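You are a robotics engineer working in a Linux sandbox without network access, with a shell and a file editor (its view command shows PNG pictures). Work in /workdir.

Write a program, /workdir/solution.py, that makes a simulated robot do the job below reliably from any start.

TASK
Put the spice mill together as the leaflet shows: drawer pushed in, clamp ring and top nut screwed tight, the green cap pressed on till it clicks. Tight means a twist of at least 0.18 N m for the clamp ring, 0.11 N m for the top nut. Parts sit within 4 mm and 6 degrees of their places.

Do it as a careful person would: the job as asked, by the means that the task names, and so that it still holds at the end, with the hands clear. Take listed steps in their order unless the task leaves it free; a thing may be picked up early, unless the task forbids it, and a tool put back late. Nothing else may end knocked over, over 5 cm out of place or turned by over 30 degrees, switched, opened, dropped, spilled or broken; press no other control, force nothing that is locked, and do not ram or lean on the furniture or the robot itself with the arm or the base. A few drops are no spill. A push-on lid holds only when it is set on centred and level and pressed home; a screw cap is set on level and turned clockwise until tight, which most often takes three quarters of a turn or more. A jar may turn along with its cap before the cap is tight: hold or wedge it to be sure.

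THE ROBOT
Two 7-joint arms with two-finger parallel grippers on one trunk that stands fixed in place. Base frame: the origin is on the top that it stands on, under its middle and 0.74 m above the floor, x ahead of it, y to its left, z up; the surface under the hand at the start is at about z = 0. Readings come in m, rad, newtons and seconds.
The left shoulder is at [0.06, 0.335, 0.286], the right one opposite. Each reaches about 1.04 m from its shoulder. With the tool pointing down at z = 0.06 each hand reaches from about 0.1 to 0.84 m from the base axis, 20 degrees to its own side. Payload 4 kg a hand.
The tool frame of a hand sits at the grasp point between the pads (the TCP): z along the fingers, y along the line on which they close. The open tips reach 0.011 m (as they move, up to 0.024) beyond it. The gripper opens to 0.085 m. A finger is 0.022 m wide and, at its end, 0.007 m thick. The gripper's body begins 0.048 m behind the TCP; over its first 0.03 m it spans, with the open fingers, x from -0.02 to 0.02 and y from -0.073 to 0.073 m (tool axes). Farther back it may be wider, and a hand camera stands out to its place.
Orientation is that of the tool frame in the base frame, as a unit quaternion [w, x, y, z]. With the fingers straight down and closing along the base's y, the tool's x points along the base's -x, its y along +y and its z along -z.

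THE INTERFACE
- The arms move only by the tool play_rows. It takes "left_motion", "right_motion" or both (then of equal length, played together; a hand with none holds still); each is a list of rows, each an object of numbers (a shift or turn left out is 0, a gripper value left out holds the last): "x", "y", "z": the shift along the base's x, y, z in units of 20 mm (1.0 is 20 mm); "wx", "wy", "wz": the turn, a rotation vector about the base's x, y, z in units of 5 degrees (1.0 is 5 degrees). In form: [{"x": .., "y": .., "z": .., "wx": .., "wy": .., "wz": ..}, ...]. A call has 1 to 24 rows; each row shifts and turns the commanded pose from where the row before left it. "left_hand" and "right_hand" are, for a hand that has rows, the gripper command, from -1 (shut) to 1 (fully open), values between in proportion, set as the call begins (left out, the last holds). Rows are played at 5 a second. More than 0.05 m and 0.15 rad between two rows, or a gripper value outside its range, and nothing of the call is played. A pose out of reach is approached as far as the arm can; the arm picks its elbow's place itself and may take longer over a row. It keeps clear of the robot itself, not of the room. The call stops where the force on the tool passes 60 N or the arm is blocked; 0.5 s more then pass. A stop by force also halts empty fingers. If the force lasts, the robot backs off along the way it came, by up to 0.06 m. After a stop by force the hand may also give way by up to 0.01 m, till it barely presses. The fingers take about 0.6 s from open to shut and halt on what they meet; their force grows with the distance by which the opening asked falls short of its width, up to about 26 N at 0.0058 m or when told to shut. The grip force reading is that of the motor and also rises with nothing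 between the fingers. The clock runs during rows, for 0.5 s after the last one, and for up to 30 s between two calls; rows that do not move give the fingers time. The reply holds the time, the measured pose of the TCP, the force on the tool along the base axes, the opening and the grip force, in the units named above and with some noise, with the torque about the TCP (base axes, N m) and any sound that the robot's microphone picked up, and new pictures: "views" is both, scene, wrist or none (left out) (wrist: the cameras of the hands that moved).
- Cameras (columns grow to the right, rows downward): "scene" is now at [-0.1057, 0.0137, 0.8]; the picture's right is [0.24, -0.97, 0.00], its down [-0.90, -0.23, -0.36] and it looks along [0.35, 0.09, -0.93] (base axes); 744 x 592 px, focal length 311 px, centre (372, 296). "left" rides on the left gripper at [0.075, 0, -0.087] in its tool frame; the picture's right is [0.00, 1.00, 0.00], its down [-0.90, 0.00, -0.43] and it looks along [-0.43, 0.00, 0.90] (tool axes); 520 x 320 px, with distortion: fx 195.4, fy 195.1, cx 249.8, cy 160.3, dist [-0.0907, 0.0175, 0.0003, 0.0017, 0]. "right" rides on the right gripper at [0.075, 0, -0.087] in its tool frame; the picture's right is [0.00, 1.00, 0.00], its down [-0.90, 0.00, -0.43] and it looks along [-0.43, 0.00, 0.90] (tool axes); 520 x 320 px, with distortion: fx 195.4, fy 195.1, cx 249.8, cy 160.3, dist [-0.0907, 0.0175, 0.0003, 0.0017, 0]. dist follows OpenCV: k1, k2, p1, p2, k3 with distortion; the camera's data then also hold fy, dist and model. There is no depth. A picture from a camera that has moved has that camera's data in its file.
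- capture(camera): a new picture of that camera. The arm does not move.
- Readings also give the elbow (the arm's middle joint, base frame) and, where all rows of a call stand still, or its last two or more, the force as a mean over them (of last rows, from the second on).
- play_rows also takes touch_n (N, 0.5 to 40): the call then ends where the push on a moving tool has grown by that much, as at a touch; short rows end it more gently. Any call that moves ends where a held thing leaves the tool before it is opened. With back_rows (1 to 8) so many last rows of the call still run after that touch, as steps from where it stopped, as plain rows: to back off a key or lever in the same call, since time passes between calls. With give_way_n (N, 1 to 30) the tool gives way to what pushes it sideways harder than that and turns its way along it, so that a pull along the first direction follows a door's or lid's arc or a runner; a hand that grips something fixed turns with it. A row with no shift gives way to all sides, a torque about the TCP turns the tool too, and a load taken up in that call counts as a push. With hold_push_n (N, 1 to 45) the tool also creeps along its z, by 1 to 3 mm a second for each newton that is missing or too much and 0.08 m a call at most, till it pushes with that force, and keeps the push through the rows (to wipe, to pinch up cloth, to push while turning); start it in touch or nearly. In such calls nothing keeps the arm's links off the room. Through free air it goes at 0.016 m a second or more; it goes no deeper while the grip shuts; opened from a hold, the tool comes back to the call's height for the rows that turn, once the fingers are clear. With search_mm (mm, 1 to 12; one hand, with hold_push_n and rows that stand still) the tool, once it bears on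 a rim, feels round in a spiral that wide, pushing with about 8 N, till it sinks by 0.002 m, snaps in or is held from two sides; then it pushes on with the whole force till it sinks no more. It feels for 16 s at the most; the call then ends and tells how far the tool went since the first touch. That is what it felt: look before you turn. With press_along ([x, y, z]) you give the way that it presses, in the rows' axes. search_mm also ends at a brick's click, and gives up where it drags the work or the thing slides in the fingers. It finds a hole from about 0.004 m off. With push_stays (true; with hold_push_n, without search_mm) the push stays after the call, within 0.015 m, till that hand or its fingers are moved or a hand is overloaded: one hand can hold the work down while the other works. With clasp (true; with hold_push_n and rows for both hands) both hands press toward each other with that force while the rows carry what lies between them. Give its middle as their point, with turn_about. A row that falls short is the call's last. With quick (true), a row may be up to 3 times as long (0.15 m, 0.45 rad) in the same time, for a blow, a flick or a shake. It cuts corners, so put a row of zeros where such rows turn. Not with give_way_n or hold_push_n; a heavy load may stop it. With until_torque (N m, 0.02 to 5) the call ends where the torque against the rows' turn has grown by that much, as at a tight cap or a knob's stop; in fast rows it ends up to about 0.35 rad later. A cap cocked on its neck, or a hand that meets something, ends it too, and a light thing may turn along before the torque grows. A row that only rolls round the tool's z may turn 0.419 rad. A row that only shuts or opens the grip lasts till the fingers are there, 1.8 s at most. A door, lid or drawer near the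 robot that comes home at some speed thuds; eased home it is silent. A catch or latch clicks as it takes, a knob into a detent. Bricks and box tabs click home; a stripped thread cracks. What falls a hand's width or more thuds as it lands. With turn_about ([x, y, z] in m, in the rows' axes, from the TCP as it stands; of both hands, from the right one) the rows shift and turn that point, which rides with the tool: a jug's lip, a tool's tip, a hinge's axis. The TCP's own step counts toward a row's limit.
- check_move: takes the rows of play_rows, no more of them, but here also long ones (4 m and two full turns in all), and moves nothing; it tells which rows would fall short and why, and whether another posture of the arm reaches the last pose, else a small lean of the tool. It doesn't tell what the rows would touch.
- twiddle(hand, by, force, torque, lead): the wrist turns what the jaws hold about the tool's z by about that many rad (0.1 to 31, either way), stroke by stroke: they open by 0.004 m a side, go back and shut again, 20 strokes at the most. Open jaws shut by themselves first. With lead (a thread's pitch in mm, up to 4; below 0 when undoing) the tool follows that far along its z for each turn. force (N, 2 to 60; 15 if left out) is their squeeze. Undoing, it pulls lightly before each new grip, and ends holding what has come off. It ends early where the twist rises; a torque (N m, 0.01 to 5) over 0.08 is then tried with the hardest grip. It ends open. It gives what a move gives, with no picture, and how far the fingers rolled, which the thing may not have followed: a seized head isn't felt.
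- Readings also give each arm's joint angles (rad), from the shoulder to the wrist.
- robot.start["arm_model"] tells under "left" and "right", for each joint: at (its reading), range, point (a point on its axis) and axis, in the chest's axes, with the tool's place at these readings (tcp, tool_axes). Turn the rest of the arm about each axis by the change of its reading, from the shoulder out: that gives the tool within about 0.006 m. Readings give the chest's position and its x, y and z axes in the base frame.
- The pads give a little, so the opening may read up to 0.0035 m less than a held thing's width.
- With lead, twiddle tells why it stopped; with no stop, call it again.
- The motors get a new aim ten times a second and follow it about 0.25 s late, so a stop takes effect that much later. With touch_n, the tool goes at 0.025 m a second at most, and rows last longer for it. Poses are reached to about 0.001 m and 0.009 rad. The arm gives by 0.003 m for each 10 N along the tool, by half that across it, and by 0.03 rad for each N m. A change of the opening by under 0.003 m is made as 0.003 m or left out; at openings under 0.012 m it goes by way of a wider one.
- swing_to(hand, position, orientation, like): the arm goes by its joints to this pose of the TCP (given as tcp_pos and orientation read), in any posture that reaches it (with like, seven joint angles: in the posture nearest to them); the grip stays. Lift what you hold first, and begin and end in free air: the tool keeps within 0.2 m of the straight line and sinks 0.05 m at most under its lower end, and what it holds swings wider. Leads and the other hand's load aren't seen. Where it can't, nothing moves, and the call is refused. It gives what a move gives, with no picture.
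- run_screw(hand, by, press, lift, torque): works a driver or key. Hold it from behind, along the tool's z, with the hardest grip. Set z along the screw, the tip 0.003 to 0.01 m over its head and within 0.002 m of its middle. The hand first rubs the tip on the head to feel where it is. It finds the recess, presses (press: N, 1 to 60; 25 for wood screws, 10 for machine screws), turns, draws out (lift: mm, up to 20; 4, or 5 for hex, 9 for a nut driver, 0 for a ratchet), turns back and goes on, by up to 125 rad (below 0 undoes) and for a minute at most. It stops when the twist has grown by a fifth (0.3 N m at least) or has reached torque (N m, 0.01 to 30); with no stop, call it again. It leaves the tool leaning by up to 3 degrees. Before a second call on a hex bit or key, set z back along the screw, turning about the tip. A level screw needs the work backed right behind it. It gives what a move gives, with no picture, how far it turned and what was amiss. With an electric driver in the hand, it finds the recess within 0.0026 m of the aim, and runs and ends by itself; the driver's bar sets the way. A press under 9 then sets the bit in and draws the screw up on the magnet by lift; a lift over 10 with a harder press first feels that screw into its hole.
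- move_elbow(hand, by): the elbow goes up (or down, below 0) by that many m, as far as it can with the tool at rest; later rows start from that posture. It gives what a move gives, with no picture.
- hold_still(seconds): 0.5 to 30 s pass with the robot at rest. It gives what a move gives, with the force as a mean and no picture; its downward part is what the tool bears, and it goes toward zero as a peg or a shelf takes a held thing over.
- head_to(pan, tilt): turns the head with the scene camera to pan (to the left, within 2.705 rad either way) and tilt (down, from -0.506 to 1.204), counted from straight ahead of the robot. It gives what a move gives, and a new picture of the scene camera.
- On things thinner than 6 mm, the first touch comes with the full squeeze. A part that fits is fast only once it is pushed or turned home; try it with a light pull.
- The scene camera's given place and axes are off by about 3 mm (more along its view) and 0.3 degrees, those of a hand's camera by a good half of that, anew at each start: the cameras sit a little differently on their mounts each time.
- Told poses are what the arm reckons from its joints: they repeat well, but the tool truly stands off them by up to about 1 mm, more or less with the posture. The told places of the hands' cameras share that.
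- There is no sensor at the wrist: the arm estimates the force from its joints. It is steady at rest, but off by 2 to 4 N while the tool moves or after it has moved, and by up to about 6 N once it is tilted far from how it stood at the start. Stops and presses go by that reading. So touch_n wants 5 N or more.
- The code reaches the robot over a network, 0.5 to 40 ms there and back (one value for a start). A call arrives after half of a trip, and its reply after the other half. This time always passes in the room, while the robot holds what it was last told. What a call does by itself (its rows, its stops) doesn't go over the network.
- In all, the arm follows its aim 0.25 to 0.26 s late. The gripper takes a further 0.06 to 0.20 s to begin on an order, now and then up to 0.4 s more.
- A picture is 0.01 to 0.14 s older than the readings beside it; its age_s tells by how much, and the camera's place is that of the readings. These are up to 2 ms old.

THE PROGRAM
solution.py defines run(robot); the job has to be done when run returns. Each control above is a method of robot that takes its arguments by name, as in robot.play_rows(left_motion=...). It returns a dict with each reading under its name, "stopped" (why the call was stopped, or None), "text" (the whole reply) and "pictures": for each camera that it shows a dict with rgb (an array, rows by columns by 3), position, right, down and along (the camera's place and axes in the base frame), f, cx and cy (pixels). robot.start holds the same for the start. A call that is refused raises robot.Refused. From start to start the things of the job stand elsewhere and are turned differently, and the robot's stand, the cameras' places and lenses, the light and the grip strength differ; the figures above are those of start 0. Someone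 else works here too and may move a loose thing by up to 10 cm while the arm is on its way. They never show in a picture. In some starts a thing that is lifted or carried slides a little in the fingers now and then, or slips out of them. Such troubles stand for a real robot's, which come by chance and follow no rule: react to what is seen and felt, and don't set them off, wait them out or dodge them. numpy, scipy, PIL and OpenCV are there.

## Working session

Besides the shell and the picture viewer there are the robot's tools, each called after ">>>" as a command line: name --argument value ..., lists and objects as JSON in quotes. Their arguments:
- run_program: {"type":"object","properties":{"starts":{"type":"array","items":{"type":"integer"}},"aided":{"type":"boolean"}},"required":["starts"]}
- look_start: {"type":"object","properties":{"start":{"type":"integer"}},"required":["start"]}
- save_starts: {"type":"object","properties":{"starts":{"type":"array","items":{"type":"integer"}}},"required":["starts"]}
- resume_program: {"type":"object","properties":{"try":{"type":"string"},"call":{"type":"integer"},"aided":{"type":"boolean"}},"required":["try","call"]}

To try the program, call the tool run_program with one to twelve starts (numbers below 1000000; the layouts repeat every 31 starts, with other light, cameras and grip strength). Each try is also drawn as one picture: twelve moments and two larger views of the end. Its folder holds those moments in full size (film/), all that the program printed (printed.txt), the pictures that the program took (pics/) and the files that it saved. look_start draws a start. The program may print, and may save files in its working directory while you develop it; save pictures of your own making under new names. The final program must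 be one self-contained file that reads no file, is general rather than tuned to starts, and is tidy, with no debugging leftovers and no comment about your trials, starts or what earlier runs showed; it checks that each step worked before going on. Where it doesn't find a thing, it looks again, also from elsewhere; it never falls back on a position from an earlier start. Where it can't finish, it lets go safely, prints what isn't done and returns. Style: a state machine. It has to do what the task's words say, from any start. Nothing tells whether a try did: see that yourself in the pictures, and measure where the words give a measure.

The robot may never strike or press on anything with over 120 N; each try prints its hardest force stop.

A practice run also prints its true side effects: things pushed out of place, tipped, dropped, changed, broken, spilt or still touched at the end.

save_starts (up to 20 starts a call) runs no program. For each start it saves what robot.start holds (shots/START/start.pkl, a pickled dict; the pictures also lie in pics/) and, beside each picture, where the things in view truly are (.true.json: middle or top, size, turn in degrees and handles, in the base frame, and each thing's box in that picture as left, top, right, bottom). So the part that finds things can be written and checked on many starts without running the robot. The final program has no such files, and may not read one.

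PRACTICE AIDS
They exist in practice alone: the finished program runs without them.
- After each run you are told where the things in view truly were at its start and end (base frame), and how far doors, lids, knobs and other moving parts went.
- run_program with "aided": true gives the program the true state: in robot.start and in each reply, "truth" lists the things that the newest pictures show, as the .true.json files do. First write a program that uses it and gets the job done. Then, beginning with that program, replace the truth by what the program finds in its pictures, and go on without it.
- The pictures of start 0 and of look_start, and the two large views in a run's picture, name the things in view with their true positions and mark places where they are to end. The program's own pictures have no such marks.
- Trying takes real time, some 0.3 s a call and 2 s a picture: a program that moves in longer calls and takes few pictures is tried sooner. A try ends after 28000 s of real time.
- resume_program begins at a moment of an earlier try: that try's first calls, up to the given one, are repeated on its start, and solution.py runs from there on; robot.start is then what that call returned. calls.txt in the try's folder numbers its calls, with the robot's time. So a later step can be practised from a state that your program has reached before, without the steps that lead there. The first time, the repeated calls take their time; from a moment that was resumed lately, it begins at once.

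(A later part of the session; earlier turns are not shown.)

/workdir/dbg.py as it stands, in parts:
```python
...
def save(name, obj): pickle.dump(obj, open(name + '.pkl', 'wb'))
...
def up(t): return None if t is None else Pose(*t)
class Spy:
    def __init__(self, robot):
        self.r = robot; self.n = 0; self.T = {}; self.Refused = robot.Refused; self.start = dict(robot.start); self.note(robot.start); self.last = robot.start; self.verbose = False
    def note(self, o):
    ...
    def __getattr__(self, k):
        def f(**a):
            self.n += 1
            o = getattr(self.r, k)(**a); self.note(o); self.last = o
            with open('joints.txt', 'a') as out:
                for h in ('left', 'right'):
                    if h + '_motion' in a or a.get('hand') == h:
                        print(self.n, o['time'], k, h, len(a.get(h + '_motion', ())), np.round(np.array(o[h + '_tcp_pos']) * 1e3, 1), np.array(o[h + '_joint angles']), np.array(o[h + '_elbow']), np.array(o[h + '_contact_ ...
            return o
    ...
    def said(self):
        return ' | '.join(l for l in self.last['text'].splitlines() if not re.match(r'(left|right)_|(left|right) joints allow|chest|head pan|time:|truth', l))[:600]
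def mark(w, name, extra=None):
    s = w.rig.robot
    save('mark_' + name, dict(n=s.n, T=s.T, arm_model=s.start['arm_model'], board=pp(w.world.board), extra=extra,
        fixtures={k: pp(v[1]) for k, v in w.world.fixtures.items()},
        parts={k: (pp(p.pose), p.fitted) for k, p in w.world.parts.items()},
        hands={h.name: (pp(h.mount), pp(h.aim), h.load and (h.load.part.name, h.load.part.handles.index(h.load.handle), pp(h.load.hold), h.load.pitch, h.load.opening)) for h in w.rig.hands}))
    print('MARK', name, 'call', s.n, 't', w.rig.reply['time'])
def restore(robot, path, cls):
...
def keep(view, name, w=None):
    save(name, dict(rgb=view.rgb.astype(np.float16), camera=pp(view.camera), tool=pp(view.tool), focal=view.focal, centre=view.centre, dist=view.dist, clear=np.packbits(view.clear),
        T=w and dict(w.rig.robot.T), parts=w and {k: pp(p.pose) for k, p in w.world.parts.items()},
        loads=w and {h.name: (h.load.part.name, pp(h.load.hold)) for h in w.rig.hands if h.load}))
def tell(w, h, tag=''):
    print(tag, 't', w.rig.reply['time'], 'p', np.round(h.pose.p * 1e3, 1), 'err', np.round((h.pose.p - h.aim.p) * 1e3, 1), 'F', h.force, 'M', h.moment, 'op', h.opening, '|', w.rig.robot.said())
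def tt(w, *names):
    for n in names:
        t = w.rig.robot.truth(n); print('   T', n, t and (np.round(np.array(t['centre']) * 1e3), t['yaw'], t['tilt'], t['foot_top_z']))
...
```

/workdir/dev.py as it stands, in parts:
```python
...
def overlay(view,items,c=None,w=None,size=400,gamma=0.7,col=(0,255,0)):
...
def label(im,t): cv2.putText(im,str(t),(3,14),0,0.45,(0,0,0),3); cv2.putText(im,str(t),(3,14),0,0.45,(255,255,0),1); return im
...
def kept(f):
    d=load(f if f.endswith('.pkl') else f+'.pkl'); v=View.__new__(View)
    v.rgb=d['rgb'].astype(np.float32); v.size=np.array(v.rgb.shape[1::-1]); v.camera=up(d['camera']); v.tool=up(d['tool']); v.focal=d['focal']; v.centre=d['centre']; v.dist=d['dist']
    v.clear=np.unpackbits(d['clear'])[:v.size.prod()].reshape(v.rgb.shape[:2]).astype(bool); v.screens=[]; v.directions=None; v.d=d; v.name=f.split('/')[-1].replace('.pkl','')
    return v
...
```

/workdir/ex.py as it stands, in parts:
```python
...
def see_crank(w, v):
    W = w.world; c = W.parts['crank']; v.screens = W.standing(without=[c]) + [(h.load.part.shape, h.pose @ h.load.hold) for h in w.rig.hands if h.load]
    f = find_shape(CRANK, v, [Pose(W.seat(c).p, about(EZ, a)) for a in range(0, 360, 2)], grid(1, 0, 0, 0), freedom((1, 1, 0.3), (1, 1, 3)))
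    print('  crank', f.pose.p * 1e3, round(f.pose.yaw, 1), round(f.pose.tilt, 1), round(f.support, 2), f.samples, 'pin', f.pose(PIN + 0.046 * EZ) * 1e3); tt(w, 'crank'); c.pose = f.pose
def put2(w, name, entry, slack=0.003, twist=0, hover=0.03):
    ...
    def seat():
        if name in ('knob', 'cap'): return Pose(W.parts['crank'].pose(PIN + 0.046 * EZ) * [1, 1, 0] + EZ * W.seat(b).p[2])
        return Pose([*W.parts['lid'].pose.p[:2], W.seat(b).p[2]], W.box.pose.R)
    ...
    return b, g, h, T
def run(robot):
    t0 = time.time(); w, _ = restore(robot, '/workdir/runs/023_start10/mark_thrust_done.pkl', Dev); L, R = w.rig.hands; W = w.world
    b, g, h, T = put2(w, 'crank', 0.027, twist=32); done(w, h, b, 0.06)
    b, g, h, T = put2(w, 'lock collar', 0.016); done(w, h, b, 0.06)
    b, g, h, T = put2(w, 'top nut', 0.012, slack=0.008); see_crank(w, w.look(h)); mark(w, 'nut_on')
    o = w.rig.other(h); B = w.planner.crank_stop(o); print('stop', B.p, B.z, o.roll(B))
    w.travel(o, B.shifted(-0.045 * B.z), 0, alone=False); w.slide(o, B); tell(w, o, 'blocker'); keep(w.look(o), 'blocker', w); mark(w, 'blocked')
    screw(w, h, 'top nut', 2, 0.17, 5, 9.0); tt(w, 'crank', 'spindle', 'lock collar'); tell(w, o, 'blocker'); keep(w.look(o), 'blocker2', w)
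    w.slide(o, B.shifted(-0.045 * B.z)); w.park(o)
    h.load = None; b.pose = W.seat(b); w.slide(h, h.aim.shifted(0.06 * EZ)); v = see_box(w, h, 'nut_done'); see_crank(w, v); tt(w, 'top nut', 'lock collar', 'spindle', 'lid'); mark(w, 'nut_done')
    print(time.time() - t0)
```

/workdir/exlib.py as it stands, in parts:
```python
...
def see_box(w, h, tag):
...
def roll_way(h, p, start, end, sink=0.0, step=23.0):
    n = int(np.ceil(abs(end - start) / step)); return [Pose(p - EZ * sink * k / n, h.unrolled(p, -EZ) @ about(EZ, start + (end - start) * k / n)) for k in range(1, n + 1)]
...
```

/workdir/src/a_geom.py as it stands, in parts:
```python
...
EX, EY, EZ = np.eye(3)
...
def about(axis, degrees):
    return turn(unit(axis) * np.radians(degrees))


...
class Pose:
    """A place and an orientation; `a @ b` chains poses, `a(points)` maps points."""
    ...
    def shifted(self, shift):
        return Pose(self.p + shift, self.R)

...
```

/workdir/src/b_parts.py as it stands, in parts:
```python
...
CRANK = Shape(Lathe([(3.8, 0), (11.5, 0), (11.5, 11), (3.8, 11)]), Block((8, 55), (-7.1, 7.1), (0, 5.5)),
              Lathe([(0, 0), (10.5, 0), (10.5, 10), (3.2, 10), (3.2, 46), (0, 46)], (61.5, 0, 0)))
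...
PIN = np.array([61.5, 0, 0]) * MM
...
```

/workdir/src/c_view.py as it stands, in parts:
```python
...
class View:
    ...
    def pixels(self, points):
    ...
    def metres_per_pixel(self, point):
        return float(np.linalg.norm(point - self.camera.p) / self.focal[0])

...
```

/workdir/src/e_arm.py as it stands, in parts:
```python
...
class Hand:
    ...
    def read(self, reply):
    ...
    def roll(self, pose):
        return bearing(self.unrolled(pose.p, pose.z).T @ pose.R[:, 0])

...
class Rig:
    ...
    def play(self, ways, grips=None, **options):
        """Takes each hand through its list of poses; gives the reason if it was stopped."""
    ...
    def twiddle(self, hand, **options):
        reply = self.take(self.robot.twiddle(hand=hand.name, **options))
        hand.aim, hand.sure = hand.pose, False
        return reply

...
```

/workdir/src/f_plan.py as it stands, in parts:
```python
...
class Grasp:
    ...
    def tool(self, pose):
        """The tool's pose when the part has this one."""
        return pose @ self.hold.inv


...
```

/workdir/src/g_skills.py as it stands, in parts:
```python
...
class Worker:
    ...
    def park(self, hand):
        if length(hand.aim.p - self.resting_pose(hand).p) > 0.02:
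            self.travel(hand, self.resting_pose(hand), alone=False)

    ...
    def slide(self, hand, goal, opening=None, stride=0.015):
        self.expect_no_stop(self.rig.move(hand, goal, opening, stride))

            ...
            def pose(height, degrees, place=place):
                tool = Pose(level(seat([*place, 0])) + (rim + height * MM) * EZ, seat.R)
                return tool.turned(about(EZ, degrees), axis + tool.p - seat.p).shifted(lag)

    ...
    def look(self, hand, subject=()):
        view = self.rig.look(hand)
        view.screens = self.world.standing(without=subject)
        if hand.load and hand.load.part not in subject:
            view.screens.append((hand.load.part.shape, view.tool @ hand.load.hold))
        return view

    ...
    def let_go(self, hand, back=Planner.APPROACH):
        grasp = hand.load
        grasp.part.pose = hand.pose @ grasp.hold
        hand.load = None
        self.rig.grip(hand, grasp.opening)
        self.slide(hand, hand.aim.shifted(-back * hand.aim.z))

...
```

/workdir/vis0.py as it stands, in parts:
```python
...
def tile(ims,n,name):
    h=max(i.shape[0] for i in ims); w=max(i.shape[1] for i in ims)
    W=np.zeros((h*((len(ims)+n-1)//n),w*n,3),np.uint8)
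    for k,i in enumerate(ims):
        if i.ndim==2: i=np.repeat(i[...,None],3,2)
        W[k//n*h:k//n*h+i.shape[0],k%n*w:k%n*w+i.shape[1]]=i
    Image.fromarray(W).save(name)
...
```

View /workdir/runs/025_start10/film.png

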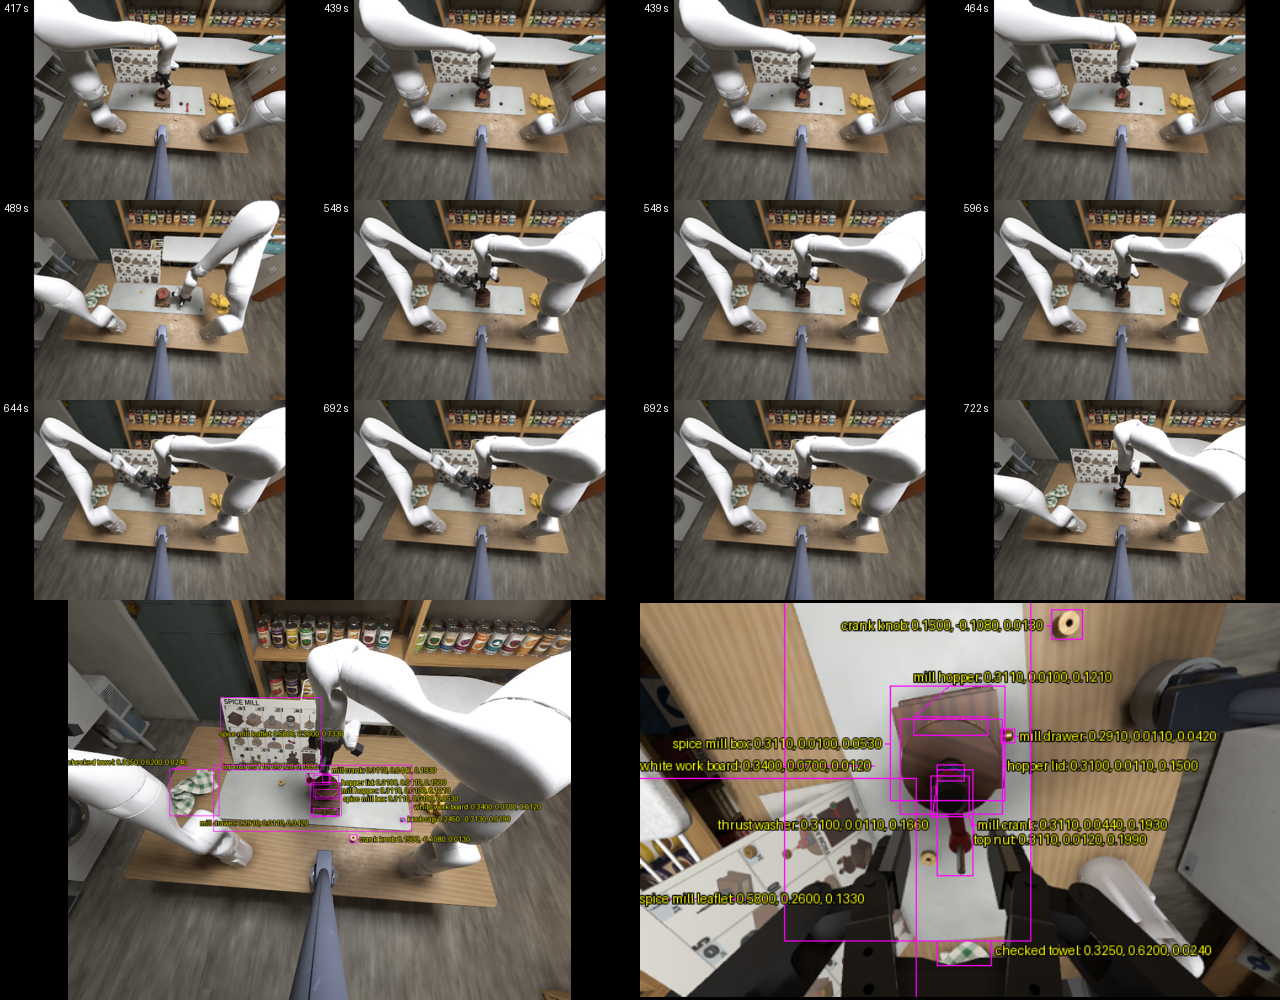

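```bash
cd /workdir; ls -l --time-style=full-iso -tr runs/025_start10 | awk '{print $7,$9,$10}' | cut -c1-8,19-; nproc; ps aux --sort=-%cpu | head -5
```

```text
  
00:00:00 film.png 
00:00:00 calls.txt 
00:37:11 solution.py 
00:37:20 see1_crank.pkl 
00:37:35 mark_crank_over.pkl 
00:37:37 crank_over.pkl 
00:38:40 crank_in.pkl 
00:38:48 crank_done.pkl 
00:38:48 mark_crank_done.pkl 
00:38:56 see2_lock collar.pkl
00:39:07 mark_lock_over.pkl 
00:39:10 lock collar_over.pkl
00:39:22 lock collar_in.pkl
00:39:28 lock collar_done.pkl
00:39:28 mark_lock_done.pkl 
00:39:40 see3_top nut.pkl
00:39:57 mark_top_over.pkl 
00:39:59 top nut_over.pkl
00:40:11 top nut_in.pkl
00:40:15 mark_nut_on.pkl 
00:40:48 blocker.pkl 
00:40:48 mark_blocked.pkl 
00:42:54 top_tw0.pkl 
00:45:44 top_tw1.pkl 
00:49:15 top_tw2.pkl 
00:53:02 top_tw3.pkl 
00:54:30 top_tw4.pkl 
00:54:32 blocker2.pkl 
00:54:43 pics 
00:54:43 joints.txt 
00:54:43 nut_done.pkl 
00:54:44 printed.txt 
00:54:44 mark_nut_done.pkl 
00:55:21 film 
2
USER       PID %CPU %MEM    VSZ   RSS TTY      STAT START   TIME COMMAND
root         1  0.2  0.3  65428 13212 ?        S<Ll Dec26   0:34 /process_api --firecracker-init --addr 0.0.0.0:2024 --max-ws-buffer-size 32768 --block-local-connections --log-vsock-port 5002 --control-vsock-port 5001 --listen-vsock-port 2024 --tcp-readiness-only --auth-required
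root      3898  0.1  0.0      0     0 ?        I    00:54   0:00 [kdamond.0]
root      2964  0.0  0.0      0     0 ?        I    Dec26   0:01 [kworker/1:0-mm_percpu_wq]
```

```bash
cd /workdir; python3 - <<'E'
s=open('dbg.py').read()
s=s.replace("print(self.n, o['time'], k,","print(self.n, o['time'], int(time.time() - self.t0), k,").replace("self.r = robot; self.n = 0;","self.r = robot; self.n = 0; self.t0 = time.time();")
open('dbg.py','w').write(s)
s=open('ex.py').read()
i=s.index('def run(robot)')
open('exlib.py','a').write('\n'+s[:i])
open('ex.py','w').write('''
def run(robot):
    t0 = time.time(); w, _ = restore(robot, '/workdir/runs/025_start10/mark_blocked.pkl', Dev); L, R = w.rig.hands; W = w.world
    h, o = R, L; B = o.aim; b = W.parts['top nut']; p = h.aim.p.copy()
    w.rig.twiddle(h, by=6.0, force=15); tell(w, h, 'plain'); w.look(h); tt(w, 'top nut', 'crank')
    p[2] = h.pose.p[2] - 0.0005
    for k, step in enumerate((14, 14, 18, 18, 23, 23)):
        w.rig.play({h: [Pose(p, h.aim.R)] * 3 + roll_way(h, p, h.roll(h.aim), -120, 0, step)}, {h: 0.038}); e = h.pose.p - p; j = h.joints
        w.rig.play({h: [h.aim] * 3 + roll_way(h, p, -120, 120, 0.00067, step)}, {h: 0}); p[2] -= 0.00067
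        print('stroke', step, w.rig.reply['time'], 'err', e * 1e3, (h.pose.p - p) * 1e3, 'j3', j[2], h.joints[2], 'j7', j[6], h.joints[6], 'F', h.force, h.moment[2], w.rig.robot.said())
        if k % 2: w.look(h); tt(w, 'top nut', 'box')
    for k in range(4):
        w.rig.play({h: [Pose(p, h.aim.R)] * 3 + roll_way(h, p, h.roll(h.aim), -60, 0, 10)}, {h: 0.038})
        r = w.rig.twiddle(h, by=6.0, force=20, torque=0.17, lead=1); tell(w, h, 'tw'); w.look(h); tt(w, 'top nut'); p[2] = h.pose.p[2]
        if r['stopped'] and r['fingers rolled'] < 1.5: break
    w.slide(o, B.shifted(-0.045 * B.z)); w.park(o)
    h.load = None; b.pose = W.seat(b); w.slide(h, h.aim.shifted(0.06 * EZ)); v = see_box(w, h, 'nut_done'); see_crank(w, v); mark(w, 'nut_done')
    b, g, h, T = put2(w, 'knob', 0.036); w.let_go(h, 0.05); keep(w.look(h), 'knob_done', w); tt(w, 'knob', 'crank'); mark(w, 'knob_done')
    b, g, h, T = put2(w, 'cap', 0.010, slack=0.012); mark(w, 'cap_on')
    print(time.time() - t0)
''')
E
./mk
```

```text
(no output)
```

>>> resume_program --try "025_start10" --call 221 --aided true

```text
start 10: the program ran to its end; ended at 794 s after 100 calls; force stops 0; side effects: mill tip is still touched; picture: runs/026_start10/film.png
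truly, at the start (base frame, m): spice mill box middle [0.311, 0.1, 0.053], turned 92.0 degrees; mill drawer middle [0.375, 0.387, 0.032], turned 22.0 degrees; burr ring middle [0.22, 0.309, 0.023], turned 34.0 degrees; mill spindle middle [0.39, 0.22, 0.078], turned -90.0 degrees; mill hopper middle [0.459, -0.171, 0.035], turned -78.0 degrees; hopper lid middle [0.365, -0.298, 0.024], turned -90.0 degrees; thrust washer middle [0.446, 0.282, 0.016], turned 127.0 degrees; mill crank middle [0.256, -0.201, 0.035], turned 175.0 degrees; lock collar middle [0.34, 0.29, 0.016], turned -90.0 degrees; crank knob middle [0.15, -0.108, 0.013], turned 73.0 degrees; clamp ring middle [0.165, 0.183, 0.008], turned 162.0 degrees; top nut middle [0.288, -0.148, 0.021], turned -17.0 degrees; knob cap middle [0.245, -0.313, 0.019], turned -169.0 degrees; spice mill leaflet middle [0.58, 0.26, 0.133], turned -90.0 degrees; white work board middle [0.34, 0.07, 0.012], turned -90.0 degrees
truly, at the end (base frame, m): spice mill box middle [0.311, 0.01, 0.053], turned -90.0 degrees; mill drawer middle [0.291, 0.011, 0.042], turned -90.0 degrees; mill hopper middle [0.311, 0.009, 0.121], turned 31.0 degrees; hopper lid middle [0.311, 0.011, 0.15], turned -29.0 degrees; thrust washer middle [0.311, 0.011, 0.166], turned 119.0 degrees; mill crank middle [0.313, 0.043, 0.193], turned 86.0 degrees; crank knob middle [0.078, 0.15, 0.013], turned 41.0 degrees; top nut middle [0.311, 0.012, 0.199], turned -43.0 degrees; knob cap middle [0.315, 0.072, 0.222], turned -135.0 degrees; white work board middle [0.34, 0.07, 0.012], turned -90.0 degrees; spice mill leaflet middle [0.58, 0.26, 0.133], turned -90.0 degrees; yellow t-shirt middle [0.31, -0.497, 0.032], its own corners (two of the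 hem, then the upper outer ends) [[0.315, -0.576, 0.001], [0.306, -0.504, 0.001], [0.409, -0.448, 0.001], [0.234, -0.552, 0.001]], the middle of its top edge [0.333, -0.413, 0.005], 20% lying open
0.3 [ 0.6 -2.   5.5]
   peck 18 [-2.  0.] [-2.06  0.15] -0.3 [-2.2 -1.2  5.8]
   peck 19 [1.8 0.4] [1.83 0.22] -0.4 [ 1.1 -1.5  8.3]
   peck 20 [-0.2 -1.6] [-0.36 -1.12] -0.9 [-1.3 -2.   3.4]
   peck 21 [0.6 1.4] [0.99 1.49] -0.4 [0.4 0.6 7.2]
   peck 22 [-1.8 -1. ] [-1.91 -0.98] -1.5 [0.7 1.4 5.3]
   peck 23 [ 0.6 -1.6] [ 0.63 -1.83] -0.5 [-1.8 -1.4  5.3]
   peck 24 [0.8 0.4] [0.63 0.43] -0.2 [-0.6  0.1  7.1]
   peck 25 [0.  1.6] [0.07 1.28] -0.3 [1.4 0.1 7.7]
   peck 26 [2. 1.] [1.62 1.  ] -0.3 [ 0.1 -1.2  6.3]
   peck 27 [ 1.8 -1.2] [ 1.9  -0.98] -0.4 [ 0.6 -2.5  4.5]
   peck 28 [-2.  1.] [-1.56  0.93] -0.4 [-0.4 -0.3  4. ]
   peck 29 [-1.  -1.6] [-0.92 -1.69] -1.5 [0.6 0.2 3.8]
   peck 30 [-1.   0.2] [-1.28  0.08] -0.4 [0.  1.2 5. ]
   peck 31 [2.6 0.6] [2.47 0.86] -0.5 [0.6 1.4 6.9]
   peck 32 [-2.6 -0.4] [-2.13 -0.34] -0.3 [-0.4  1.2  8. ]
   peck 33 [-0.6  1.8] [-0.5   1.57] -0.4 [0.5 0.8 7.2]
   peck 34 [ 1.2 -0.4] [ 1.34 -0.56] -0.6 [-0.1  0.8  6.9]
   peck 35 [-2.4  0.8] [-2.97  0.93] -0.2 [-0.6 -0.6  6.1]
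   peck 36 [ 0.  -1.6] [ 0.21 -1.26] -0.5 [-0.1 -1.   5.5]
   peck 37 [2.8 0. ] [2.68 0.36] -0.5 [-0.4 -0.9  5.2]
   peck 38 [ 1.4 -1.6] [ 1.34 -1.55] -0.3 [1.8 1.  5.7]
   peck 39 [-0.4  0.4] [-0.08 -0.13] -0.5 [-0.7  0.8  4.4]
MISHAP the knob finds no hole
knob in [ -0.08  -0.13 -34.72] F [-0.7  0.8  4.4]
   T knob (array([311.,  73., 228.]), -164.0, 1, [0.215, 0.241])
   T spindle (array([312.,  11., 132.]), -77.0, 0, [0.066, 0.197])
   T knob (array([310.,  71., 223.]), -173.0, 29, [0.203, 0.243])
   T crank (array([312.,  45., 193.]), 89.0, 2, [0.169, 0.217])
MARK knob_done call 309 t 772.4
cap left seen [-1.48 -0.8  -0.  ] 0.47 open 0.03 pitch 0
taken t 782.8 p [ 243.4 -314.1   73.4] err [-0.1 -0.3  0.4] F [-0.8 -3.2  0.6] M [ 0.3   0.01 -0.17] op 0.0161 | 
MARK cap_over call 317 t 787.7
cap_over box [-0.04 -0.31  0.04] 0.03 0.69 118
  fit lid [311.18  11.19 138.42] [ 0. -0. -0.] 0.6 157
   T lid (array([312.,  12., 150.]), -28.0, 0, [0.138, 0.162])
  crank [311.24   9.84 170.01] 87.2 0.4 0.35 130 pin [314.57  71.2  216.09]
   T crank (array([312.,  45., 193.]), 89.0, 2, [0.169, 0.217])
cap in hand [-0.34 -0.03  0.01] [-0.  0. -0.] 0.45 40
   T cap (array([311.,  73., 253.]), -135.0, 0, [0.247, 0.26])
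    err [-0.4 -0.1]
cap in [ 0.31  0.05 -5.08] F [1.7 0.3 2. ]
   T cap (array([315.,  72., 222.]), -135.0, 8, [0.214, 0.229])
   T spindle (array([312.,  11., 132.]), -77.0, 0, [0.066, 0.197])
MARK cap_on call 321 t 794.0
886.3629117012024
```

```bash
cd /workdir; cut -c1-210 runs/026_start10/printed.txt | head -40; cut -c1-60 runs/026_start10/joints.txt | head -32
```

```text
plain t 533.7 p [310.9  11.  220.9] err [0. 0. 0.] F [-0.9 -0.6 -0.2] M [ 0.17 -0.26 -0.03] op 0.042 | fingers rolled: 6.004 | strokes: 3
   T top nut (array([311.,  11., 204.]), -13.0, 0, [0.196, 0.213])
   T crank (array([312.,  42., 193.]), 88.0, 1, [0.17, 0.217])
stroke 14 545.3 err [ 0.8 -0.4  0. ] [0.2  0.2  0.37] j3 -1.164 0.611 j7 1.525 -1.827 F [-0.5 -0.4  0. ] -0.01 
stroke 14 555.6 err [0.7  0.   0.57] [0.3  0.1  1.04] j3 -1.011 0.827 j7 1.628 -1.728 F [-0.6 -0.2  0.2] 0.06 
   T top nut (array([312.,  10., 203.]), -133.0, 0, [0.194, 0.211])
   T box (array([311.,  10.,  53.]), -90.0, 0, [0.012, 0.094])
stroke 18 565.8 err [ 0.8  -0.4   1.34] [0.5  0.1  1.81] j3 -1.504 1.222 j7 1.288 -1.499 F [-1.3 -0.7 -0.7] 0.18 
stroke 18 575.5 err [ 0.9  -0.4   2.11] [-0.2  -0.4   2.48] j3 -1.148 1.133 j7 1.548 -1.555 F [-0.3  0.3 -0.2] 0.08 
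   T top nut (array([312.,  10., 202.]), 108.0, 0, [0.193, 0.21])
   T box (array([311.,  10.,  53.]), -90.0, 0, [0.012, 0.094])
stroke 23 585.1 err [ 1.1  -0.7   2.58] [0.6  0.4  3.85] j3 -1.592 1.621 j7 1.23 -1.213 F [-2.1  0.5  0.2] 0.06 
stroke 23 594.1 err [ 0.9  -1.    2.35] [-0.2   1.    3.02] j3 -1.593 1.621 j7 1.22 -1.208 F [-0.4 -0.2  3.2] 0.01 
   T top nut (array([312.,  10., 200.]), -13.0, 0, [0.192, 0.209])
   T box (array([311.,  10.,  53.]), -90.0, 0, [0.012, 0.094])
tw t 622.3 p [310.9  11.3 217.3] err [0. 0. 0.] F [-2.3 -0.1 -1. ] M [ 0.13 -0.36 -0.05] op 0.042 | fingers rolled: 6.004 | strokes: 3
   T top nut (array([311.,  10., 199.]), 6.0, 0, [0.191, 0.208])
tw t 642.8 p [310.7  13.7 217.3] err [0. 0. 0.] F [-1.6  0.  -0.8] M [ 0.3  -0.35  0.08] op 0.0415 | fingers rolled: 0.646 | strokes: 2 | stopped: the twist at the wrist rose to the torque asked for
   T top nut (array([312.,  13., 199.]), -39.0, 1, [0.19, 0.208])
nut_done box [-1.04 -0.24 -0.01] -0.42 0.71 196
  crank [311.48  10.66 169.89] 90.3 0.2 0.39 179 pin [310.95  72.08 216.  ]
   T crank (array([311.,  44., 193.]), 91.0, 1, [0.169, 0.217])
MARK nut_done call 249 t 652.1
knob left seen [-1.2   0.21 -0.02] 0.63 open 0.04 pitch 0
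taken t 689.1 p [ 148.5 -107.3   67.4] err [-0.3  0.5  0.3] F [-0.1 -1.8  2.3] M [ 0.24 -0.17 -0.18] op 0.026 | 
MARK knob_over call 262 t 694.0
knob_over box [ 1.19 -1.06  0.05] 0.26 0.7 120
  fit lid [311.02  10.66 138.43] [ 0. -0.  0.] 0.6 159
   T lid (array([311.,  12., 150.]), -30.0, 0, [0.138, 0.162])
  crank [311.25  10.7  169.96] 90.1 0.2 0.48 170 pin [311.27  72.15 216.03]
   T crank (array([311.,  44., 193.]), 91.0, 1, [0.169, 0.217])
knob in hand [0.07 0.11 0.01] [ 0. -0. -0.] 0.54 56
   T knob (array([310.,  73., 259.]), -165.0, 0, [0.246, 0.272])
    err [-1.07  0.86]
   peck 0 [0. 0.] [ 0.14 -0.06] 0.0 [-1.7 -0.3  5.4]
   peck 1 [-0.6  0. ] [-0.22  0.15] 0.0 [-0.9  0.2  5.3]
   peck 2 [0.8 0. ] [1.2  0.01] -0.2 [ 0.5 -0.7  5.9]
   peck 3 [-0.8 -0.2] [-0.85 -0.34] -0.3 [-0.7  0.6  5.2]
   peck 4 [0.4 0.6] [0.49 0.72] -0.2 [-1.4 -0.9  6.2]
   peck 5 [ 0.4 -0.6] [ 0.42 -0.91] -0.2 [0.8 1.6 5.8]
222 533.7 91 twiddle right 0 [310.9  11.  220.9] [ 1.43  0.4
223 534.5 96 play_rows right 1 [310.9  10.9 220.8] [ 1.43  0
224 540.1 116 play_rows right 23 [312.3  10.8 220.3] [ 0.21 
225 545.3 144 play_rows right 21 [311.7  11.4 220. ] [ 1.37 
226 550.4 163 play_rows right 21 [312.2  11.2 220.2] [ 0.28 
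227 555.6 186 play_rows right 21 [311.8  11.3 220. ] [ 1.51 
228 556.3 189 play_rows right 1 [311.9  11.3 220. ] [ 1.51  
229 561.1 207 play_rows right 17 [312.3  10.8 220.3] [ 0.14 
230 565.8 227 play_rows right 17 [312.   11.3 220.1] [ 1.72 
231 570.5 248 play_rows right 17 [312.4  10.8 220.4] [ 0.21 
232 575.5 271 play_rows right 17 [311.3  10.8 220.1] [ 1.68 
233 576.2 275 play_rows right 1 [311.4  10.8 220.1] [ 1.68  
234 580.8 291 play_rows right 14 [312.6  10.5 220.2] [ 0.14 
235 585.1 313 play_rows right 14 [312.1  11.6 220.8] [ 1.8  
236 589.5 328 play_rows right 14 [312.4  10.2 219.3] [ 0.14 
237 594.1 356 play_rows right 14 [311.3  12.2 219.3] [ 1.8  
238 594.8 360 play_rows right 1 [311.3  12.1 219.3] [ 1.8   
239 599.8 382 play_rows right 21 [312.2  11.5 218.1] [ 1.5  
240 622.3 502 twiddle right 0 [310.9  11.3 217.3] [ 1.66  0.
241 623.1 505 play_rows right 1 [310.9  11.3 217.2] [ 1.66  
242 627.6 522 play_rows right 20 [311.4  11.7 216.9] [ 1.18 
243 642.8 571 twiddle right 0 [310.7  13.7 217.3] [ 1.08  0.
244 643.5 574 play_rows right 1 [310.7  13.7 217.3] [ 1.08  
245 644.8 575 play_rows left 3 [356.9 119.6 197.1] [-0.6   0
246 649.1 581 play_rows left 18 [178.3 672.  330.4] [-1.16  
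247 650.0 582 swing_to left 0 [180.1 672.5 329.4] [-1.15  0.
248 651.3 584 play_rows right 4 [310.   13.4 277.9] [ 1.08  
249 652.1 586 play_rows right 1 [310.2  13.5 277. ] [ 1.08  
250 658.4 593 play_rows right 24 [ 197.1 -598.   325.6] [ 0.
251 659.7 595 play_rows right 3 [ 183.6 -674.9  330.7] [-0.2
252 663.8 599 swing_to right 0 [ 184.1 -673.6  330. ] [-1.2 
253 671.3 607 play_rows left 24 [323.6 374.9 378.1] [-0.7  -
```

```bash
cd /workdir; cat > t.py <<'E'
from dev import *
ims=[]
for f in ['nut_done','knob_over','knob_in','knob_done','cap_over','cap_in']:
    v=kept('runs/026_start10/'+f); t=v.d['T']['mill crank']; R=about(EZ,t['yaw']); P=Pose(np.array(t['centre'])-R@CRANK.middle,R); P.p[2]=.17
    print(f,P.p*1e3,P(PIN)*1e3,v.tool.p*1e3,v.tool.yaw,t['tilt'])
    ims.append(label(overlay(v,[(CRANK,P)],P([.035,0,.03]),0.12,520),f))
tile(ims,3,'pics/t.png')
E
python3 t.py
```

```text
nut_done [311.53  13.75 170.  ] [310.45  75.25 170.  ] [310.2  13.5 277. ] 126.53508151309585 1
knob_over [311.53  13.75 170.  ] [310.45  75.25 170.  ] [310.2  71.7 277.9] -45.10746301337031 1
knob_in [312.47  14.75 170.  ] [313.55  76.25 170.  ] [311.6  72.  246.7] -45.087950032931246 2
knob_done [311.47  14.75 170.  ] [312.55  76.25 170.  ] [310.4  72.4 295.1] -45.1037313402086 2
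cap_over [311.47  14.75 170.  ] [312.55  76.25 170.  ] [310.8  72.5 272.3] -44.92785560238239 2
cap_in [310.89  12.82 170.  ] [315.18  74.17 170.  ] [314.7  70.9 237.9] -44.93167312082415 1
```

View /workdir/pics/t.png

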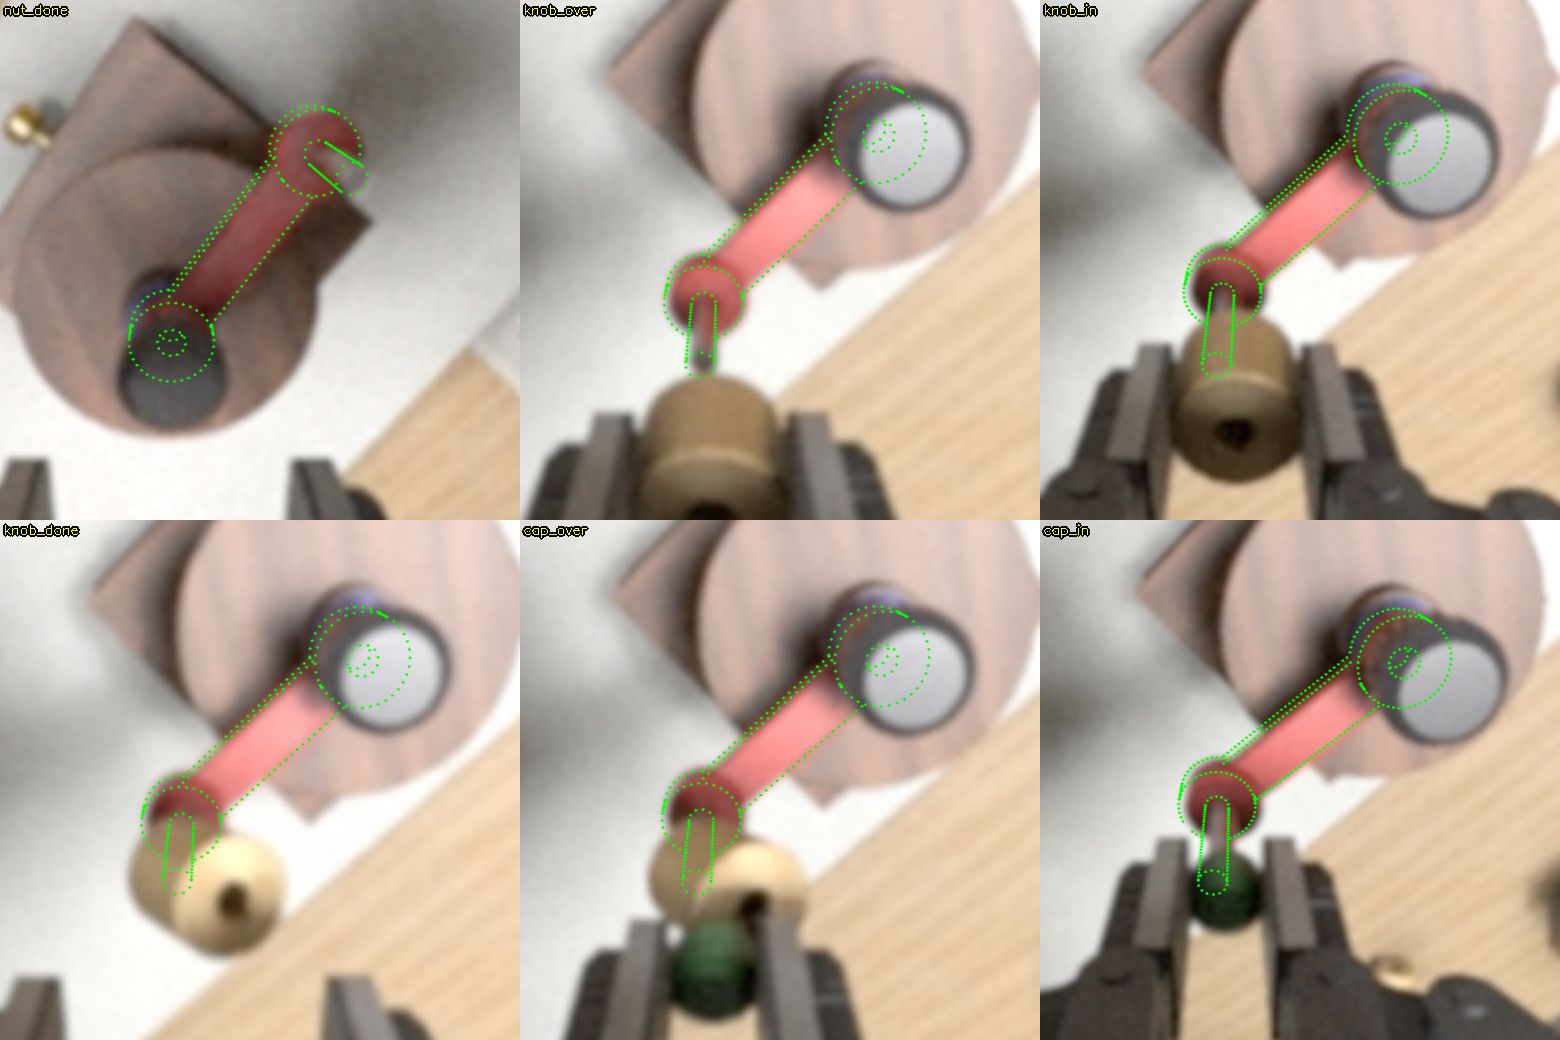

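```bash
cd /workdir; cat dv1.py; ls runs/005_start0 runs/006_start11 runs/007_start0 runs/007_start7 runs/007_start11 | tr '\n' ' '; ls runs/*/see*.pkl | sed 's/.*see[0-9]*_//' | sort | uniq -c
```

```text
from dev import *
def crops(files,c,w,size=400):
    out=[]
    for f in files:
        o=load(f); p=o[0] if isinstance(o,tuple) else o
        v=View(p); out.append(label(overlay(v,[],np.array(c),w,size),f.split('/')[-1]))
    return out
def TR(s):
    T={}
    for c in ['scene','left','right']:
        for t in json.load(open(f'shots/{s}/pics/000_{c}.true.json'))['things']: T[t['name']]=t
    return T
if __name__=='__main__':
    T=TR(11); T7=TR(7)
    ims=crops([f'runs/007_start11/box{i}.pkl' for i in range(3)],T['spice mill box']['centre'],0.2,500)+crops([f'runs/007_start11/dr{i}.pkl' for i in range(2)],T['mill drawer']['centre'],0.17,500)+crops(['runs/007_start7/dr2.pkl'],T7['mill drawer']['centre'],0.17,500)
    tile(ims,3,'pics/a.png')
runs/005_start0: burr0.pkl burr1.pkl burr2.pkl burr3.pkl calls.txt collar0.pkl collar1.pkl collar2.pkl collar3.pkl film film.png pics printed.txt solution.py spindle0.pkl spindle1.pkl spindle2.pkl spindle3.pkl washer0.pkl washer1.pkl washer2.pkl washer3.pkl  runs/006_start11: burr0.pkl burr1.pkl burr2.pkl burr3.pkl calls.txt clamp0.pkl clamp1.pkl clamp2.pkl clamp3.pkl film film.png pics printed.txt solution.py spindle0.pkl spindle1.pkl spindle2.pkl spindle3.pkl  runs/007_start0: calls.txt cap0.pkl cap1.pkl film film.png pics printed.txt solution.py  runs/007_start11: box0.pkl box1.pkl box2.pkl calls.txt cr0.pkl cr1.pkl dr0.pkl dr1.pkl film film.png pics printed.txt solution.py sp0.pkl  runs/007_start7: calls.txt dr2.pkl film film.png ho0.pkl ho1.pkl lid0.pkl lid1.pkl pics printed.txt solution.py sp1.pkl sp2.pkl       2 box.pkl
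      6 burr ring.pkl
      1 cap.pkl
      7 clamp ring.pkl
      2 crank.pkl
      7 drawer.pkl
      3 hopper.pkl
      1 knob.pkl
      1 lid.pkl
      2 lock collar.pkl
      5 spindle.pkl
      1 thrust washer.pkl
      2 top nut.pkl
```

```bash
cd /workdir; cat > t.py <<'E'
from fitdim import *
# edge profile: dark nut on the white board, raw picture
import glob
v=kept('runs/025_start10/see3_top nut'); P=up(v.d['parts']['top nut'])
fs=sorted(glob.glob('runs/025_start10/pics/*right.png')); print(fs)
im=np.asarray(Image.open(fs[0])).astype(float)[...,:3]
u=v.pixels(P([0,0,.008])).astype(int); print(u, v.metres_per_pixel(P.p))
for r in (-1,0,1): print(im[u[1]+r,u[0]-26:u[0]+27].mean(1).round().astype(int))
print(v.rgb[u[1],u[0]-26:u[0]+27].mean(1).round().astype(int))
print(v.pixels(P([[14e-3*np.cos(a),14e-3*np.sin(a),z] for a in np.linspace(0,6.28,90) for z in (0,.006,.0125)]))[:,0].min()-u[0]+26, v.pixels(P([[14e-3*np.cos(a),14e-3*np.sin(a),z] for a in np.linspace(0,6.28,90) for z in (0,.006,.0125)]))[:,0].max()-u[0]+26)
# finger edge against the board
print(im[235,195:225].mean(1).round().astype(int))
Image.fromarray(cv2.resize(im.astype(np.uint8),None,fx=2.5,fy=2.5,interpolation=cv2.INTER_NEAREST)).save('pics/t.png')
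E
python3 t.py
```

```text
['runs/025_start10/pics/252_right.png', 'runs/025_start10/pics/260_right.png', 'runs/025_start10/pics/263_right.png', 'runs/025_start10/pics/264_right.png', 'runs/025_start10/pics/271_right.png', 'runs/025_start10/pics/274_right.png', 'runs/025_start10/pics/277_right.png', 'runs/025_start10/pics/280_right.png', 'runs/025_start10/pics/282_right.png', 'runs/025_start10/pics/287_right.png']
[250 159] 0.0009373404772592432
[128 123 119 115 110 104  95  88  82  79  80  69  46  23  20  22  17  16  10  13  12  13   9  11  11  16  13  11   6   8  11  11   9  13  17  14  15  16  20  18  23  25  33  35  33  33  35  29  34
  42  40  43  43]
[134 132 128 125 114 111 106 106 102 100  93  71  41  21  20  19  14  10   7  15  14  13  13  14  11  14  12   8   9  12  14  12  13  14  13  10  15  21  22  19  19  25  31  37  36  36  37  37  37
  41  42  44  45]
[145 140 137 138 126 120 120 119 117 115 107  80  45  26  27  22  18  16  14  18  16  13  14  15  17  17  12  13  16  15  12  13  13  11  11  11  12  19  18  19  19  24  28  35  37  40  39  41  39
  42  42  42  43]
[135 132 128 124 117 111 107 105 102  98  91  71  44  26  21  20  15  12  10  14  14  13  13  13  13  14  12  10  10  12  13  12  12  13  13  12  15  19  20  19  20  25  30  35  36  36  37  37  37
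  41  42  43  44]
10.339352391490792 42.16930536077598
[ 23  24  23  27  29  27  35  43  42  43  45  39  26  12  21  45  55  57  64 106 154 170 172 172 171 173 176 173 169 168]
```

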